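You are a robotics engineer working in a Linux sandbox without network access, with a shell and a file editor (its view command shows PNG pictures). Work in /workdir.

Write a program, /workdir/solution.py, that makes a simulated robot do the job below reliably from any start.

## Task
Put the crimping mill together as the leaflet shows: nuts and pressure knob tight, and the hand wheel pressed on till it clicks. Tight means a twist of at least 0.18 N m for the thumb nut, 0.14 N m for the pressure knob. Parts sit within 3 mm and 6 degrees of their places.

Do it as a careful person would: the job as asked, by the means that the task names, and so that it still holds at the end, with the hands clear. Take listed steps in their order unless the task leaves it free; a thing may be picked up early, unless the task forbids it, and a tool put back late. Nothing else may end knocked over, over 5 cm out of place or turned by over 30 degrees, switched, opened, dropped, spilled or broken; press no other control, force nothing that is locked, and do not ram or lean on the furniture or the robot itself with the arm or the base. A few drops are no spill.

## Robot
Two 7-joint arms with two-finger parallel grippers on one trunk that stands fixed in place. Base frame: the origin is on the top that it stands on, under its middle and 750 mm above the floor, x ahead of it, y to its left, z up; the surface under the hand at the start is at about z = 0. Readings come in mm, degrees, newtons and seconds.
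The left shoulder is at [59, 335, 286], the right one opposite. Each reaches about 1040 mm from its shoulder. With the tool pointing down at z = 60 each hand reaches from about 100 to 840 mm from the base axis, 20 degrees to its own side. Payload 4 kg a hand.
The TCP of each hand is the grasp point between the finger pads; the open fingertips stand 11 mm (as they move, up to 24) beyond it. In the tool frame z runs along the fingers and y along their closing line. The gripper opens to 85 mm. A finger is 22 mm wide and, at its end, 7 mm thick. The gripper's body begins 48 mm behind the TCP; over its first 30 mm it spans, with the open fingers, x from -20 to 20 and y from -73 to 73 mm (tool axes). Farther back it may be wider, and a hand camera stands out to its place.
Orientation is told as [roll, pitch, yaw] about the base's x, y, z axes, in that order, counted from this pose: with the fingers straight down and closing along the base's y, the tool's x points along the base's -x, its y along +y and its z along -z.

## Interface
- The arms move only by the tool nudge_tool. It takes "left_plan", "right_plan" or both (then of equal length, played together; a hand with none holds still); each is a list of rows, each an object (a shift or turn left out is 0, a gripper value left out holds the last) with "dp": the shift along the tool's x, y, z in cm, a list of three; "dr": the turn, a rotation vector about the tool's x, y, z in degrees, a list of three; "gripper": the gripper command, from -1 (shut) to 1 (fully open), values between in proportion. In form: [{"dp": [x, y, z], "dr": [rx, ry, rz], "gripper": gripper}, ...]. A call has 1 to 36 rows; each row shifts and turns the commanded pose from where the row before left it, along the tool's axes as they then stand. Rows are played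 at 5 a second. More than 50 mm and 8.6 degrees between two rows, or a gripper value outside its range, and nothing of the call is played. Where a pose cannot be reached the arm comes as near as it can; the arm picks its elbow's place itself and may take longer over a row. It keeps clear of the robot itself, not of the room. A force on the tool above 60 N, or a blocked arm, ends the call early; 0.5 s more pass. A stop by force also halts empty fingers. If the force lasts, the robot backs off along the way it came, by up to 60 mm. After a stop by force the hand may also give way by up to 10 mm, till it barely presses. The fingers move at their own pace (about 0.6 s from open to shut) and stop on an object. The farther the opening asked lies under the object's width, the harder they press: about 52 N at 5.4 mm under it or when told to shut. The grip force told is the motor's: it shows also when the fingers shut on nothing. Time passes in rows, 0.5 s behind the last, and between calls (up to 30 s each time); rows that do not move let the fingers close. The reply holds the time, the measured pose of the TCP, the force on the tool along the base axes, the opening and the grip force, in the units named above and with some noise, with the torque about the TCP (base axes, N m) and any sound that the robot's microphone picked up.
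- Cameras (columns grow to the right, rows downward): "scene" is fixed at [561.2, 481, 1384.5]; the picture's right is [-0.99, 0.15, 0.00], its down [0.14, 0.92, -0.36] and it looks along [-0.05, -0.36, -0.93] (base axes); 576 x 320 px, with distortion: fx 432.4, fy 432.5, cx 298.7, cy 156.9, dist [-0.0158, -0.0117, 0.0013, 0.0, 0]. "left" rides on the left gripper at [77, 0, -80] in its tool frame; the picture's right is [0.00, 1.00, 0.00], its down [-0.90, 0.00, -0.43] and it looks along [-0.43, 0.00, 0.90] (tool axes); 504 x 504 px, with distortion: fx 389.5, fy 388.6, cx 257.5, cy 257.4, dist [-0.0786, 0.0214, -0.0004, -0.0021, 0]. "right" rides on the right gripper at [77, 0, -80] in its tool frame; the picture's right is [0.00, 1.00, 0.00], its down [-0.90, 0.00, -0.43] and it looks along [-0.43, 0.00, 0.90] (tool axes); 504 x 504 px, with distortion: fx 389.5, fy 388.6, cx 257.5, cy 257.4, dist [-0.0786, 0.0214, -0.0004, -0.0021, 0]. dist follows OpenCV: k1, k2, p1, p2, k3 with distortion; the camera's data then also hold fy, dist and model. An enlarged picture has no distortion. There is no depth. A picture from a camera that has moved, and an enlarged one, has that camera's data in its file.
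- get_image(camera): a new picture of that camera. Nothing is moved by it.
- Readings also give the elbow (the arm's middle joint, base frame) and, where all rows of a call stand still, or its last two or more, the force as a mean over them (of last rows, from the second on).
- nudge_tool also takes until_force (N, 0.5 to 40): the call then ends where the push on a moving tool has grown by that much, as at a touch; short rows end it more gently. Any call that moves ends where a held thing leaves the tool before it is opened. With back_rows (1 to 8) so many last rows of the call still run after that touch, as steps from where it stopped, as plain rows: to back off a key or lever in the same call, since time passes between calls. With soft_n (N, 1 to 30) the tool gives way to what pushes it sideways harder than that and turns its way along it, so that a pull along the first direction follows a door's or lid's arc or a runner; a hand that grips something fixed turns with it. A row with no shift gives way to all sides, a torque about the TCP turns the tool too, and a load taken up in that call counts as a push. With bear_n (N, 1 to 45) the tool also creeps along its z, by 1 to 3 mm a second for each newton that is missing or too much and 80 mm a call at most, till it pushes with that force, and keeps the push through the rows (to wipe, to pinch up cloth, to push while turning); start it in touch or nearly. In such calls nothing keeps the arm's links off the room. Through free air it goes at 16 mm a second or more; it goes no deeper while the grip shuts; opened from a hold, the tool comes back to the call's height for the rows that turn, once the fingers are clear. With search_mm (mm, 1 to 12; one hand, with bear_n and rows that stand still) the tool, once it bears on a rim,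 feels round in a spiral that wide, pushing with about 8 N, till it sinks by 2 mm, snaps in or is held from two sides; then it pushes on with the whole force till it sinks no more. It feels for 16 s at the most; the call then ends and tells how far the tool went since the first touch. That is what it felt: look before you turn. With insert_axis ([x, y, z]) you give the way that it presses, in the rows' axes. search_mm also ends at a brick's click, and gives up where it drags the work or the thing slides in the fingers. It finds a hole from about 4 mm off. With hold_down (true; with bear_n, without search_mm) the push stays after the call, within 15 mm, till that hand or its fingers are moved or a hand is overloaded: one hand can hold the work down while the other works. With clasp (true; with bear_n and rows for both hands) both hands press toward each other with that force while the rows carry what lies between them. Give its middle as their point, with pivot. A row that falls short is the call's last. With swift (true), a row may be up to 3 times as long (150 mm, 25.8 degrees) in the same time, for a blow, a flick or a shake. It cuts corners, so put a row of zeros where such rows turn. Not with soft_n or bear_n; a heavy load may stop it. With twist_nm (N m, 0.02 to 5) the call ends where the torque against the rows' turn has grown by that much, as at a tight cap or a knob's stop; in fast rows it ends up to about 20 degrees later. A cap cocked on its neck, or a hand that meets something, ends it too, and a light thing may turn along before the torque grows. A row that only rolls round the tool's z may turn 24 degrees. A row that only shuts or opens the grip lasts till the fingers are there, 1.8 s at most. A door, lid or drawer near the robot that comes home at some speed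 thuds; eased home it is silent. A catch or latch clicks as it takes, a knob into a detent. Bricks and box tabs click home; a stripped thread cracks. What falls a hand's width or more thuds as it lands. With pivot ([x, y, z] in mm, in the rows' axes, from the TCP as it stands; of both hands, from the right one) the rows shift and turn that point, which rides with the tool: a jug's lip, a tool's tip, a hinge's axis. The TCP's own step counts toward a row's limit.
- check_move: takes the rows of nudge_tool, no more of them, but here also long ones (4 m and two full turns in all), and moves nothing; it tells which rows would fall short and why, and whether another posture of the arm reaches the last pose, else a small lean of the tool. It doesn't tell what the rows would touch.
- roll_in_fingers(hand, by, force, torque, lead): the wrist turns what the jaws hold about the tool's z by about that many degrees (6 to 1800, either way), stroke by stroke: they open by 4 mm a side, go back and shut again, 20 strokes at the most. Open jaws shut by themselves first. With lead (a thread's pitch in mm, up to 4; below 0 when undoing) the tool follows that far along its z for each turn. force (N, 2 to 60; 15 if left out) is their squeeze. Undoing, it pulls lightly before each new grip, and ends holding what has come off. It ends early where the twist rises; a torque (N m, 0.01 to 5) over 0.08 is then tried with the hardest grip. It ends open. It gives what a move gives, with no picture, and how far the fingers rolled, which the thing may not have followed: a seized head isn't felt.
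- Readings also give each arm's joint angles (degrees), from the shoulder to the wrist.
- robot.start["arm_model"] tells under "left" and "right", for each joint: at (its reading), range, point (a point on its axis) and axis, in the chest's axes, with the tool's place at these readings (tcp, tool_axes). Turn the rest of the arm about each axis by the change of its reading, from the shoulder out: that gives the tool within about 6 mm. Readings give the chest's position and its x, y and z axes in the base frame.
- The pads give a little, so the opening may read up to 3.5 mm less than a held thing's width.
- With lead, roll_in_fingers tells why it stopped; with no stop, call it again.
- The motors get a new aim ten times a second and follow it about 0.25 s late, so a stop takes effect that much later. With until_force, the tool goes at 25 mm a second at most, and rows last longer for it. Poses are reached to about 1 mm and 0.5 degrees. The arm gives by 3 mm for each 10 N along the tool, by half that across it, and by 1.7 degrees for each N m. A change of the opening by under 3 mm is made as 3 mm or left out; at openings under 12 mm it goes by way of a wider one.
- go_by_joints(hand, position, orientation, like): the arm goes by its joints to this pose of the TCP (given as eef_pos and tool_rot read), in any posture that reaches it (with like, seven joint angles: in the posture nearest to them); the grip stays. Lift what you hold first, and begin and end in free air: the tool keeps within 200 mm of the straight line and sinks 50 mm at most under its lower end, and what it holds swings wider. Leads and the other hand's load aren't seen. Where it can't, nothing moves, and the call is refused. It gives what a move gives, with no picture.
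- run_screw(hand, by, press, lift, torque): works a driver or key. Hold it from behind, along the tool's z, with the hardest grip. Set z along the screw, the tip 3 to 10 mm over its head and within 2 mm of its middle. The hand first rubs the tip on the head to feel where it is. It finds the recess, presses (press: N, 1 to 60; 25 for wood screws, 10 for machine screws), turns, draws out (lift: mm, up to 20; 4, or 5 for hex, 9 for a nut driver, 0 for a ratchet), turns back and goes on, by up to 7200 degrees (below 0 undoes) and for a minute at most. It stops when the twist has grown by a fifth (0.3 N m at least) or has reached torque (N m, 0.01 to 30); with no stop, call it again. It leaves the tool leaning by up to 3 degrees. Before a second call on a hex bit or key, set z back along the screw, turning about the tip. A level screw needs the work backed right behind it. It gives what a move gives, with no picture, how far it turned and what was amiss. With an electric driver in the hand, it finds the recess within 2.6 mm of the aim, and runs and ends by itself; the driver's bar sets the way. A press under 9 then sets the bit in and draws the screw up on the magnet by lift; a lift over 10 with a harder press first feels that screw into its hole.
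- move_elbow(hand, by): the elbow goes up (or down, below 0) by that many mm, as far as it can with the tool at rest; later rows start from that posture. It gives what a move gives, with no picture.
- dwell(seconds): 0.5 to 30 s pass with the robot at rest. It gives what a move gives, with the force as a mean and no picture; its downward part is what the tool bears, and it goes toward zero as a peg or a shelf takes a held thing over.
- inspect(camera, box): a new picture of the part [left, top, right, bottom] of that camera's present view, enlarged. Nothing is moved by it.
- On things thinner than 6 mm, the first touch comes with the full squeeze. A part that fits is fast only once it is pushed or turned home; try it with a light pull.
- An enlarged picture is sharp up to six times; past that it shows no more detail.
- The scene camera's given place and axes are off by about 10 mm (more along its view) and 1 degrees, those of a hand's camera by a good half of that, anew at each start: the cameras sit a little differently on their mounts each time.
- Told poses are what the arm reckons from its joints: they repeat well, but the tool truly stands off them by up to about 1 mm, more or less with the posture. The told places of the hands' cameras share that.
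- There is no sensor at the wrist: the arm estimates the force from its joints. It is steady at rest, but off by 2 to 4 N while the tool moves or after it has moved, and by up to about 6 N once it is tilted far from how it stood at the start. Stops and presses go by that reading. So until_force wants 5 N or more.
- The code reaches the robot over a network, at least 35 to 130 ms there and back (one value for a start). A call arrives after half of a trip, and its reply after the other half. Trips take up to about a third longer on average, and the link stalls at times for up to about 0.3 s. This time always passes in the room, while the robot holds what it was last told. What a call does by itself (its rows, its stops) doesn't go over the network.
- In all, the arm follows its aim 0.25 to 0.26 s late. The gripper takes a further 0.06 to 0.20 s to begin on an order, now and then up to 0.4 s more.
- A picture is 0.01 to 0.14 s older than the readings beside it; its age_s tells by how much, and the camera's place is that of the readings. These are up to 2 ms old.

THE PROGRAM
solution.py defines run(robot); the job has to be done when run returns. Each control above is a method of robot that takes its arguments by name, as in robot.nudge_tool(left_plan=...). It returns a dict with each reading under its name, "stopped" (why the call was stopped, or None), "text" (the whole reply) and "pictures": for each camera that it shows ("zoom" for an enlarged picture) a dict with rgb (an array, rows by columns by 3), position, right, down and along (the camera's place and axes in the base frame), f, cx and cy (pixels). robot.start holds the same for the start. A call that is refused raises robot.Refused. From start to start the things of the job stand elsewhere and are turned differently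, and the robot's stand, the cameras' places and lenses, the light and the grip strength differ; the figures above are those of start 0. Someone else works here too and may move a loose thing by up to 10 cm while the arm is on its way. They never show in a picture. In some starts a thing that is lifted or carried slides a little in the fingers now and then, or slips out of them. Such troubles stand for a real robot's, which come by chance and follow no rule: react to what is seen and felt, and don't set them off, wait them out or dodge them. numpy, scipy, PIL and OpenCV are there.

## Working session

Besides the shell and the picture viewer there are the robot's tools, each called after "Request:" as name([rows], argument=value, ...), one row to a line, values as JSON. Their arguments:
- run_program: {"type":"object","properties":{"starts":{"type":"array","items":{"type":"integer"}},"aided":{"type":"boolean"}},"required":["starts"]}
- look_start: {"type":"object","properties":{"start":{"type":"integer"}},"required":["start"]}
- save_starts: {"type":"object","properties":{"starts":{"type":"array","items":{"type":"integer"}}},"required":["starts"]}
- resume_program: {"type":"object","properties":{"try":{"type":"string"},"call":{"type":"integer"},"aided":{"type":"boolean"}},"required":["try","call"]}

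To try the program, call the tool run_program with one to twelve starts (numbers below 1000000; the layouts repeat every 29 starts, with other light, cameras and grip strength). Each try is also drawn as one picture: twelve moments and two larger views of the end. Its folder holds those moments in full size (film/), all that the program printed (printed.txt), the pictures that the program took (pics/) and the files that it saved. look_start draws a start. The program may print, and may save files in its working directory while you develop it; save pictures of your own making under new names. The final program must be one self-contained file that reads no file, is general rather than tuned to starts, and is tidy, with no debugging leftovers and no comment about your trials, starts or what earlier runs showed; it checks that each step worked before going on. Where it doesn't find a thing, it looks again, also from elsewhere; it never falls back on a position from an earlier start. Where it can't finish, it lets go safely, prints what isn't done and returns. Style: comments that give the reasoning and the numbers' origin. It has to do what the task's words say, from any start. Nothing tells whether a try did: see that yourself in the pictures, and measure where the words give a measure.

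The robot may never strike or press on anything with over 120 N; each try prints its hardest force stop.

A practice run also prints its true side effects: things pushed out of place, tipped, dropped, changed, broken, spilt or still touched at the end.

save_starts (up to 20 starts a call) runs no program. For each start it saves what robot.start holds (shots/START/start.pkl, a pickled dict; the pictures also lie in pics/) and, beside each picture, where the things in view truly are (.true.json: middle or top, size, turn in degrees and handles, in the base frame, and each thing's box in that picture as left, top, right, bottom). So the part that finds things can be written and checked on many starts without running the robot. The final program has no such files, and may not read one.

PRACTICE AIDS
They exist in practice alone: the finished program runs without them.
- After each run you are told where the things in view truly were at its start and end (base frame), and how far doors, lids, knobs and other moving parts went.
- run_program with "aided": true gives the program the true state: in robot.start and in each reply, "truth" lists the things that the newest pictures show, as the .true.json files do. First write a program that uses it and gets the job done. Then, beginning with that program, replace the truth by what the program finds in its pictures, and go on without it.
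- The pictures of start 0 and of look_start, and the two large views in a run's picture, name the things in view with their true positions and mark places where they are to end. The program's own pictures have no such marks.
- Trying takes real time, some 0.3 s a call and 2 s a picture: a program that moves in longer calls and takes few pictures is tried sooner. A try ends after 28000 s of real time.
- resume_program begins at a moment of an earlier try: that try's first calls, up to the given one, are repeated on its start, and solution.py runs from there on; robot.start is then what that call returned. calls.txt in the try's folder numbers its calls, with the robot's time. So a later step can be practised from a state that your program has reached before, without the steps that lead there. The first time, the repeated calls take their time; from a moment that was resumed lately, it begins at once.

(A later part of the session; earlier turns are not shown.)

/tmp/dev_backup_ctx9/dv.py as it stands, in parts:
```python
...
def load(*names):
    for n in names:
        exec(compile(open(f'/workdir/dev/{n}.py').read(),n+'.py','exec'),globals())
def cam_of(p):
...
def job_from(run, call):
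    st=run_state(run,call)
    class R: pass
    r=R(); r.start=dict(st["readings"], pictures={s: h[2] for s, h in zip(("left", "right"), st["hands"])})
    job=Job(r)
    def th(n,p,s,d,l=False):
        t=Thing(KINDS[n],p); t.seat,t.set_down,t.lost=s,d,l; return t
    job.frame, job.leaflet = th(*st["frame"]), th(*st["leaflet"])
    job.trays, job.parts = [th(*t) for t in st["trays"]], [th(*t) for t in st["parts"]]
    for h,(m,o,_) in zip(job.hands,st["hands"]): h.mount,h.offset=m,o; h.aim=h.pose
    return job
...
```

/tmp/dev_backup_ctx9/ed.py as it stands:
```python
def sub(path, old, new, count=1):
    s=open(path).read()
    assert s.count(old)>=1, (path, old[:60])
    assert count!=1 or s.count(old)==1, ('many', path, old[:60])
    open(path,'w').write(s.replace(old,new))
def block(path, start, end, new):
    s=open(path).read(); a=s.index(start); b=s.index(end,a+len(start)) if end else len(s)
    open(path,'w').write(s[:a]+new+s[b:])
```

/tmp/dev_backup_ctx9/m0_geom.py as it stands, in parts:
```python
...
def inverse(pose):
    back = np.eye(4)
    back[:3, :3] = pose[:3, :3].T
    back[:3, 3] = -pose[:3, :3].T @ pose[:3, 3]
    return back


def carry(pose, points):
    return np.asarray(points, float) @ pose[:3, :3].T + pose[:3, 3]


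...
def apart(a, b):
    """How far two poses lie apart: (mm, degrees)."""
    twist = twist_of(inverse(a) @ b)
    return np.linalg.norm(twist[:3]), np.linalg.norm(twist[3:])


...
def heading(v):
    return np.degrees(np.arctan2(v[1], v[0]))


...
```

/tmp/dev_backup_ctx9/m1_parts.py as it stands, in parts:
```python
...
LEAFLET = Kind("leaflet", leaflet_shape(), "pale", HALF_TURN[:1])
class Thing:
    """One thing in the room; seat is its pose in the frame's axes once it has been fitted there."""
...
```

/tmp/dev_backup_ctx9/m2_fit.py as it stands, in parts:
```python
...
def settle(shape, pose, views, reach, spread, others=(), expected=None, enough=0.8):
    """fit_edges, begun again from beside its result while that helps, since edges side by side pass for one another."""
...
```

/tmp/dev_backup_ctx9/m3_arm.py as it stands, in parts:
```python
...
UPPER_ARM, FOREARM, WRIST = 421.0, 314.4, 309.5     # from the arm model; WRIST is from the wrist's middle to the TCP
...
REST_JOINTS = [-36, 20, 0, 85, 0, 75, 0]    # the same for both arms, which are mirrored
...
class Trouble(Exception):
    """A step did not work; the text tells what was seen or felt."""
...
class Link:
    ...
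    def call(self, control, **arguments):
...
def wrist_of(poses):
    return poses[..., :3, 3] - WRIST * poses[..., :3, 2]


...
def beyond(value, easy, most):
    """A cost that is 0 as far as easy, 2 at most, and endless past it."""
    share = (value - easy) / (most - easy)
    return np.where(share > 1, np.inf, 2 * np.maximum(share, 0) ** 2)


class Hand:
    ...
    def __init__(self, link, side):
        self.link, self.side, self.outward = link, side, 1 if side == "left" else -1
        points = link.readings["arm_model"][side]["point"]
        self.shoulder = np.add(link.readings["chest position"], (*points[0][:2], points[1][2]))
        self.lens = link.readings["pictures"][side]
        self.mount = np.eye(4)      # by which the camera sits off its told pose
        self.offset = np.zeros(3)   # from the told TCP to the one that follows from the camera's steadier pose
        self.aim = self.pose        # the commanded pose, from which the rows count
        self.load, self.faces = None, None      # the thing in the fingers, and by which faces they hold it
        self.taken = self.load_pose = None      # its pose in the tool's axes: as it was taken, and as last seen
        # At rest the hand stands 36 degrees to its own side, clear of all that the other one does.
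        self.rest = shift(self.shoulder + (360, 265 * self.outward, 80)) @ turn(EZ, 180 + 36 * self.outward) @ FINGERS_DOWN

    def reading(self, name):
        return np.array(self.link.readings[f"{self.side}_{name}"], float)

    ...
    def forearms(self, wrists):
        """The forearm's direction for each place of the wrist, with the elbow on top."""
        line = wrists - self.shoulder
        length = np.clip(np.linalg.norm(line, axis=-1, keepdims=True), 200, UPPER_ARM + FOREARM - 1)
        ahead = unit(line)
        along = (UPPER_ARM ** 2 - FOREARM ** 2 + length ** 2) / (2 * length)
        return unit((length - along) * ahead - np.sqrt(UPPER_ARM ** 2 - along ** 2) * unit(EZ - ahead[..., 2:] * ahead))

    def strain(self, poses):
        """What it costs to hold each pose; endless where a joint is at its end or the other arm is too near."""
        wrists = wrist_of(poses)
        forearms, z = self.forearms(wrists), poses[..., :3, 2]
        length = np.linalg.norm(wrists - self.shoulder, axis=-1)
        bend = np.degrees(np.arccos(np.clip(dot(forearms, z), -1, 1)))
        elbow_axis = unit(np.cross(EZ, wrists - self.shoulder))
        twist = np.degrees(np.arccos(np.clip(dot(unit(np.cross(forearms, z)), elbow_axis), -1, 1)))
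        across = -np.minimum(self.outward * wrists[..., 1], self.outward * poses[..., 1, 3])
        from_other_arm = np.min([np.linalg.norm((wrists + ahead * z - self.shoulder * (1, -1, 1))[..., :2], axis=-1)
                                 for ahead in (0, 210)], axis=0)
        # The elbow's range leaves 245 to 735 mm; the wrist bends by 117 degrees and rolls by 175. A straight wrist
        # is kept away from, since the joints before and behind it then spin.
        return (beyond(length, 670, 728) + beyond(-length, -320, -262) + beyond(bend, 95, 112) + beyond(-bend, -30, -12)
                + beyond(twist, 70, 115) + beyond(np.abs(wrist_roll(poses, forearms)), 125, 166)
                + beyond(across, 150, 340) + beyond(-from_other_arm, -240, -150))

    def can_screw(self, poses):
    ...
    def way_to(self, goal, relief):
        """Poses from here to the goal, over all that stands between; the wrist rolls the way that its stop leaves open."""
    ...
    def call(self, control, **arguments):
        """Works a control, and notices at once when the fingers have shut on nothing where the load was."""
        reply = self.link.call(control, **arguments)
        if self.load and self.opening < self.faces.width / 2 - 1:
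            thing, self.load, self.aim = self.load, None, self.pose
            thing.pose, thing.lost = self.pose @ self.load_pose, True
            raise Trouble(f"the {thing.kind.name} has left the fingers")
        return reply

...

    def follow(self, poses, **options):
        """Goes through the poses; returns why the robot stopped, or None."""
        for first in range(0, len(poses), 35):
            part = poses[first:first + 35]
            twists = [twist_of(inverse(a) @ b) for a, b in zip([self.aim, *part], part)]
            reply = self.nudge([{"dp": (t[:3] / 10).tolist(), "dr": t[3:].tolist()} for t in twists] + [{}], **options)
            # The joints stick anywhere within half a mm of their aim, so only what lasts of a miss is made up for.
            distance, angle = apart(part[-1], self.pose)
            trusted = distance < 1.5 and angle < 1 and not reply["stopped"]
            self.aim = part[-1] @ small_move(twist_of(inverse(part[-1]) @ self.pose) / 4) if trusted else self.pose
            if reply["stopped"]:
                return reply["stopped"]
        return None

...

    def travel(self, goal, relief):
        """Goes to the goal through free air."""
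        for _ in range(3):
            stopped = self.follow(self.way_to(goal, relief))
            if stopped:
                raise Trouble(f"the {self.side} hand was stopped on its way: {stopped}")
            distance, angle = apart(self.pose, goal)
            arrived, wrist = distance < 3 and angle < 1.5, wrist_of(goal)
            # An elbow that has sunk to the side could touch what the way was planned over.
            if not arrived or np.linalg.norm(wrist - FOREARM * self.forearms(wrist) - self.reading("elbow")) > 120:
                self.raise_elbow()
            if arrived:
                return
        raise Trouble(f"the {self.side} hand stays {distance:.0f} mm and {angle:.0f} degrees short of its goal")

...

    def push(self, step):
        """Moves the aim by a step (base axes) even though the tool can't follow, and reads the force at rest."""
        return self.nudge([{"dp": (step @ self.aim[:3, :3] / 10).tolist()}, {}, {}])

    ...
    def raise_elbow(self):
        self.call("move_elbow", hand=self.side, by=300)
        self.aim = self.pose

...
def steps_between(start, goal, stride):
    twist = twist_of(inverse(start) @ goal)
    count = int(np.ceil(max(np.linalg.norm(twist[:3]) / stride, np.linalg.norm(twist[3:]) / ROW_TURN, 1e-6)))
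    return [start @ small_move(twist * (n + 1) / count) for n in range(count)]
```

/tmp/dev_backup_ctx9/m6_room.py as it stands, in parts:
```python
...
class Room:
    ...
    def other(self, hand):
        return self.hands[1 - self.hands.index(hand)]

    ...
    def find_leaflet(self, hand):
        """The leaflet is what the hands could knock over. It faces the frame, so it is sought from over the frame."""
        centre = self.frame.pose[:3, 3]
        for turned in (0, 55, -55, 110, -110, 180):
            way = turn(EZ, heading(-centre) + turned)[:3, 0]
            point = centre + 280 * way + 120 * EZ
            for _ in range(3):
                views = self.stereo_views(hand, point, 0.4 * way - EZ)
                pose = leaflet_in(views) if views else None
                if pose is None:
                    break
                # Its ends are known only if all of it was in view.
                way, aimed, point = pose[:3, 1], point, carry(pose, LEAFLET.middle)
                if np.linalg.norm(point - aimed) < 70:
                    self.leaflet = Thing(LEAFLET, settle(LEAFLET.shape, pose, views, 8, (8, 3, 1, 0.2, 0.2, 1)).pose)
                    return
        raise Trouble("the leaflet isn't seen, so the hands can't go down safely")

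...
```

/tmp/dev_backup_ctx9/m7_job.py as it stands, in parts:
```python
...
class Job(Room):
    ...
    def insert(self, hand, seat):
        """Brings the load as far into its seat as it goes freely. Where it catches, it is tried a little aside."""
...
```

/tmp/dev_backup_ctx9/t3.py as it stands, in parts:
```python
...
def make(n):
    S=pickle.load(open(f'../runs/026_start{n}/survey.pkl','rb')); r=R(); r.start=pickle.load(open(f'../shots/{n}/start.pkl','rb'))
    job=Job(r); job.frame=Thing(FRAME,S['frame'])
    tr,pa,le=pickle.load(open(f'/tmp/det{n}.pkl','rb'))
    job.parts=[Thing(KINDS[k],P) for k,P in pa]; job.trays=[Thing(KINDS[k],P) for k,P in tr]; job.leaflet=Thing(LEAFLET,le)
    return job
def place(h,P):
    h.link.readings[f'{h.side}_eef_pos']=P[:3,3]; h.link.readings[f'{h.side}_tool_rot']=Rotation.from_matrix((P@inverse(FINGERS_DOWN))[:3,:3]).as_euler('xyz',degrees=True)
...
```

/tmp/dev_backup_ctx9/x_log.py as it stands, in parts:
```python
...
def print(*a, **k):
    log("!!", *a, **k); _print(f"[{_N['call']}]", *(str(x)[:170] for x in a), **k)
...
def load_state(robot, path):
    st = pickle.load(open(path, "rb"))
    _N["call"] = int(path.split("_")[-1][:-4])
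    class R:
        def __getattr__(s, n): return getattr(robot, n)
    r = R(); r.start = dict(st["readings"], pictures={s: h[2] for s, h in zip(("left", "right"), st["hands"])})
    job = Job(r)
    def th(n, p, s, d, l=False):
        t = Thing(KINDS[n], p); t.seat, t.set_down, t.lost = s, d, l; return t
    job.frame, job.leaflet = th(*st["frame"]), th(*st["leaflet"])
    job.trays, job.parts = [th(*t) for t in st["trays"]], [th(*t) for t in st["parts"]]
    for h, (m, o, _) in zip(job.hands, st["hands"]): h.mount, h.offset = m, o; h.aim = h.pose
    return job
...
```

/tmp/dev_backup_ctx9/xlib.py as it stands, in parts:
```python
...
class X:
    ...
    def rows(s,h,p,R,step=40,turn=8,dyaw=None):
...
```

```bash
cd /workdir/dev; cat > /tmp/e1.py <<'E'
import sys; sys.path.insert(0,'/workdir/dev')
from ed import *
p='m3_arm.py'
sub(p,"""        self.aim = self.pose        # the commanded pose, from which the rows count
""","""        self.aim = self.pose        # the commanded pose, from which the rows count
        self.leaflet = None         # its pose, once it is known: nothing else stands as high as the upper arm goes
""")
sub(p,"""    def strain(self, poses):
        \"\"\"What it costs to hold each pose; endless where a joint is at its end or the other arm is too near.\"\"\"
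""","""    def headroom(self, wrists):
        \"\"\"By how much the arm clears the leaflet. It is 100 mm thick near the shoulder, and 120 farther out.\"\"\"
        if self.leaflet is None:
            return np.full(wrists.shape[:-1], np.inf)
        board, half = LEAFLET.shape.boxes[0]
        shoulder, elbows, wrists = (carry(inverse(self.leaflet @ board), points) for points in (
            self.shoulder, wrists - FOREARM * self.forearms(wrists), wrists))
        axis = [(shoulder + share * (elbows - shoulder), 50 if share < 0.4 else 60) for share in np.arange(0.15, 1, 0.07)]
        axis += [(elbows + share * (wrists - elbows), 60) for share in np.arange(0, 1, 0.15)]
        return np.min([np.linalg.norm(point - np.clip(point, -half, half), axis=-1) - radius for point, radius in axis], 0)

    def elbow_astray(self):
        wrist = wrist_of(self.pose)
        return np.linalg.norm(wrist - FOREARM * self.forearms(wrist) - self.reading("elbow"))

    def strain(self, poses):
        \"\"\"What it costs to hold each pose; endless where a joint is at its end or the arm is too near something.\"\"\"
""")
sub(p,"""                + beyond(across, 150, 340) + beyond(-from_other_arm, -240, -150))
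""","""                + beyond(across, 150, 340) + beyond(-from_other_arm, -240, -150) + beyond(-self.headroom(wrists), -50, -6))
""")
sub(p,"""        \"\"\"Works a control, and notices at once when the fingers have shut on nothing where the load was.\"\"\"
        reply = self.link.call(control, **arguments)
        if self.load and self.opening < self.faces.width / 2 - 1:
""","""        \"\"\"Works a control, and notices at once when the load has gone from the fingers.\"\"\"
        reply = self.link.call(control, **arguments)
        if self.load and (self.opening < self.faces.width / 2 - 1.5 or "left the tool" in (reply.get("stopped") or "")):
""")
block(p,"    def follow(self, poses","            twists =","""    def follow(self, poses, **options):
        \"\"\"Goes through the poses; returns why the robot stopped, or None.\"\"\"
        poses = list(poses)
        while poses:
            poses = steps_between(self.aim, poses[0], 40) + poses[1:]   # the arm may have fallen short of the last one
            part, poses = poses[:35], poses[35:]
""")
block(p,"    def travel(self","    def push(","""    def head_for(self, goal, relief):
        \"\"\"Follows the way to the goal. Where the arm passes low over the leaflet, the elbow is raised every few rows.\"\"\"
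        way = np.reshape(self.way_to(goal, relief), (-1, 4, 4))
        for n, leg in enumerate(np.split(way, np.flatnonzero(self.headroom(wrist_of(way)) < 40)[::5])):
            if n and self.elbow_astray() > 40:
                self.raise_elbow()
            stopped = self.follow(leg)
            if stopped:
                raise Trouble(f"the {self.side} hand was stopped on its way: {stopped}")

    def travel(self, goal, relief):
        \"\"\"Goes to the goal through free air.\"\"\"
        for _ in range(3):
            self.head_for(goal, relief)
            distance, angle = apart(self.pose, goal)
            arrived = distance < 3 and angle < 1.5
            # An elbow that has sunk to the side could touch what the way was planned over.
            if not arrived or self.elbow_astray() > (40 if self.headroom(wrist_of(goal)) < 60 else 120):
                self.raise_elbow()
            if arrived:
                return
        raise Trouble(f"the {self.side} hand stays {distance:.0f} mm and {angle:.0f} degrees short of its goal")

    def go_home(self, relief):
        \"\"\"Goes to rest, and there into the posture that strain() reckons with: the shoulder faces the hand.\"\"\"
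        self.head_for(self.rest, relief)
        if apart(self.pose, self.rest)[0] > 10 or np.abs(self.reading("joint angles") - REST_JOINTS).max() > 60:
            self.link.call("go_by_joints", hand=self.side, position=self.rest[:3, 3].tolist(),
                           orientation=[0, 0, heading(-self.rest[:3, 0])], like=REST_JOINTS)
        self.raise_elbow()

""")
p='m6_room.py'
sub(p,"""                    self.leaflet = Thing(LEAFLET, settle(LEAFLET.shape, pose, views, 8, (8, 3, 1, 0.2, 0.2, 1)).pose)
""","""                    self.leaflet = Thing(LEAFLET, settle(LEAFLET.shape, pose, views, 8, (8, 3, 1, 0.2, 0.2, 1)).pose)
                    hand.leaflet = self.other(hand).leaflet = self.leaflet.pose
""")
sub('dv.py',"h.mount,h.offset=m,o; h.aim=h.pose","h.mount,h.offset=m,o; h.aim=h.pose; h.leaflet=job.leaflet.pose")
sub('x_log.py',"h.mount, h.offset = m, o; h.aim = h.pose","h.mount, h.offset = m, o; h.aim = h.pose; h.leaflet = job.leaflet.pose")
sub('t3.py',"job.leaflet=Thing(LEAFLET,le)\n","job.leaflet=Thing(LEAFLET,le)\n    for h in job.hands: h.leaflet=le\n")
E
python3 /tmp/e1.py; grep -n "ROW_TURN" m3_arm.py; cat > /tmp/el.py <<'E'
import sys; sys.path.insert(0,'/workdir/dev')
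from dv import *
for f in sorted(glob.glob('../runs/029_start[56]*/state_*.pkl'))[::4]:
    run=f.split('/')[2]; c=int(f.split('_')[-1][:-4]); job=job_from(run,c)
    print([(round(h.elbow_astray()),round(h.reading('joint angles')[2])) for h in job.hands],end=' ')
E
python3 /tmp/el.py
```

```text
6:ROW_TURN = 7.8      # degrees; a row may turn 8.6, and the first one also makes up for the arm's lag
178:            if distance > 35 or angle > ROW_TURN:
315:    count = int(np.ceil(max(np.linalg.norm(twist[:3]) / stride, np.linalg.norm(twist[3:]) / ROW_TURN, 1e-6)))
[(3, 2), (34, 20)] [(3, 2), (84, -54)] [(5, 7), (23, -6)] [(5, 7), (33, -9)] [(56, 38), (45, -14)] [(33, 24), (54, -22)] [(22, 18), (58, -24)] [(3, 2), (68, -20)] [(2, 2), (83, -36)] [(2, 2), (10, 5)] [(2, 2), (3, 1)] [(3, 2), (2, 4)] [(3, 2), (101, -45)] [(47, 32), (32, -8)] [(47, 32), (78, -25)] [(47, 32), (80, -34)] [(100, -47), (37, 27)] [(1, 3), (18, -8)] 
```

```bash
cd /workdir/runs; ls 029_start58 | grep -E "s0(1[789]|2[0-5])"; awk '/^== paper guide/{c++} c==2' 029_start58/log.txt | sed -E 's/ real=[0-9.]+//; s/ M=\[[^]]*\]//' | cut -c1-150 | head -32; python3 -c "
import cv2,numpy as np,glob
fs=glob.glob('029_start58/s024[0-9]_load.jpg')[-1:]
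ims=[cv2.imread(f) for f in fs]; print(fs,[i.shape for i in ims])
cv2.imwrite('/tmp/v.jpg',np.vstack([i[:504,:1008] for i in ims]))"
```

```text
s0173_seatpaperguide.jpg
s0177_exampaperguide.jpg
s0187_load.jpg
s0190_load.jpg
s0194_load.jpg
s0202_load.jpg
s0205_load.jpg
s0213_load.jpg
s0216_load.jpg
s0224_load.jpg
s0227_load.jpg
s0235_load.jpg
s0238_load.jpg
s0246_load.jpg
s0249_load.jpg
== paper guide at call 173 t 318.2 real 1063 cpu 188
      #174 t=322.9 nudge_ r n=18  p=[914.6, -273.1, 119.1] r=[-0.3, -35.5, -32.8] F=[-0.2, -2.9, 0.3] w=85.2 g=0.0  j=[10, 76, -18, 17, 46, 65, 124]
      #176 t=324.2 nudge_ r n=3  p=[872.8, -247.0, 75.3] r=[-0.3, -35.6, -32.5] F=[2.2, -1.9, -0.8] w=85.2 g=0.1 
   read paper guide merit 0.76 at [ 879.8 -251.2    9.4] tilt 2 moved [-0.17 -0.04  0.6  -0.31  1.21  0.98]
   plan paper guide  right cost 4.7 drop 1.0 tilt 32 lean 30 hold 0.57
      #178 t=326.9 nudge_ r n=1  p=[873.3, -247.9, 75.0] r=[-0.3, -35.6, -32.5] F=[0.8, -2.1, -0.5] w=47.2 g=0.1 
      #179 t=327.9 nudge_ r n=2  p=[874.4, -247.9, 72.0] r=[0.3, -31.8, -32.2] F=[1.4, -1.8, -0.2] w=47.2 g=0.2 
      #180 t=330.4 nudge_ r n=10 {'until_force': 8} p=[874.4, -248.5, 31.7] r=[0.2, -31.8, -32.2] F=[1.4, -3.4, 1.3] w=47.2 g=0.1  j=[10, 74, -16, 38,
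      #181 t=332.1 nudge_ r n=1  p=[874.6, -248.6, 31.9] r=[0.3, -31.9, -31.8] F=[1.4, -1.9, 0.3] w=38.0 g=41.9 
      #182 t=334.0 nudge_ r n=7  p=[874.3, -248.0, 72.0] r=[0.3, -31.9, -31.8] F=[1.0, -3.8, -0.6] w=38.0 g=41.8 
      #183 t=340.3 nudge_ r n=28  p=[397.1, -142.1, 153.4] r=[-0.1, -30.1, 157.8] F=[-1.9, 2.5, -1.8] w=38.0 g=41.4  j=[12, 37, -4, 92, -16, 75, -31]
   frame True sup 0.86 n 315 moved [ 0.25 -0.2   0.15 -0.02 -0.03 -0.04]
      #185 t=341.8 nudge_ r n=4  p=[396.4, -142.1, 89.9] r=[-0.1, -30.1, 157.9] F=[-1.5, 1.0, -0.3] w=38.0 g=41.9 
   load firm 0.74 n 258 slid 0.91 SLID moved [-2.15  0.15  3.66  0.13  0.41 -0.09]
      #188 t=343.4 nudge_ r n=3  p=[397.1, -142.0, 103.5] r=[-0.1, -30.1, 157.9] F=[-0.7, 0.9, -0.5] w=38.0 g=41.8 
   load firm 0.70 n 260 slid 0.87 SLID moved [-2.03  0.14  3.55  0.09  0.34 -0.1 ]
      #191 t=345.3 nudge_ r n=4  p=[396.6, -142.2, 89.5] r=[-0.1, -30.1, 157.8] F=[-2.0, 0.9, -0.3] w=38.0 g=41.4 
   frame True sup 0.84 n 298 moved [-0.18 -0.12 -0.06  0.01  0.    0.06]
      #192 t=346.3 nudge_ r n=2  p=[400.3, -143.9, 85.6] r=[0.2, -30.6, 157.2] F=[-3.4, 2.0, 1.0] w=38.0 g=41.8 
   load firm 0.88 n 266 slid 0.89  moved [-0.14  0.02  0.11  0.07  0.09  0.03]
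   frame True sup 0.88 n 214 moved [-0.06  0.11 -0.02  0.04  0.02 -0.01]
      #195 t=348.3 nudge_ r n=5 {'until_force': 8} p=[400.5, -143.6, 78.9] r=[0.2, -30.5, 157.2] F=[-2.9, 0.5, 0.0] w=38.0 g=41.5 ["stopped in row 5 (
      #196 t=349.7 nudge_ r n=4 {'until_force': 10} p=[400.4, -143.5, 78.9] r=[0.2, -30.6, 157.2] F=[-1.8, 0.6, 1.0] w=38.0 g=41.7 ["stopped in row 4 
      #197 t=351.0 nudge_ r n=4 {'until_force': 14} p=[400.7, -143.5, 78.8] r=[0.2, -30.8, 157.3] F=[-3.3, -0.6, 12.0] w=38.0 g=41.7 
      #198 t=352.4 nudge_ r n=4 {'until_force': 18} p=[400.5, -143.4, 78.8] r=[0.0, -30.6, 157.9] F=[-2.6, -1.1, 20.2] w=38.0 g=42.2 
      #199 t=353.7 nudge_ r n=4 {'until_force': 12} p=[399.7, -143.8, 82.5] r=[-0.1, -30.4, 157.9] F=[-2.5, 1.1, -2.7] w=38.0 g=41.6 
      #200 t=355.1 nudge_ r n=4  p=[400.0, -142.6, 91.6] r=[0.6, -30.5, 157.6] F=[-2.9, 0.3, -0.5] w=38.0 g=41.6 
   load firm 0.87 n 266 slid 0.87  moved [ 0.02 -0.01 -0.01 -0.04 -0.07  0.02]
   frame True sup 0.83 n 237 moved [ 0.11 -0.04  0.01 -0.   -0.02 -0.  ]
      #203 t=356.5 nudge_ r n=2  p=[399.3, -143.5, 85.5] r=[0.3, -30.1, 157.4] F=[-0.9, 2.3, -0.4] w=38.0 g=41.4 
   load firm 0.90 n 266 slid 0.89  moved [-0.02 -0.03  0.01  0.01  0.05  0.  ]
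   frame True sup 0.86 n 210 moved [-0.02  0.13 -0.11 -0.01  0.03 -0.01]
['029_start58/s0246_load.jpg'] [(504, 1008, 3)]
```

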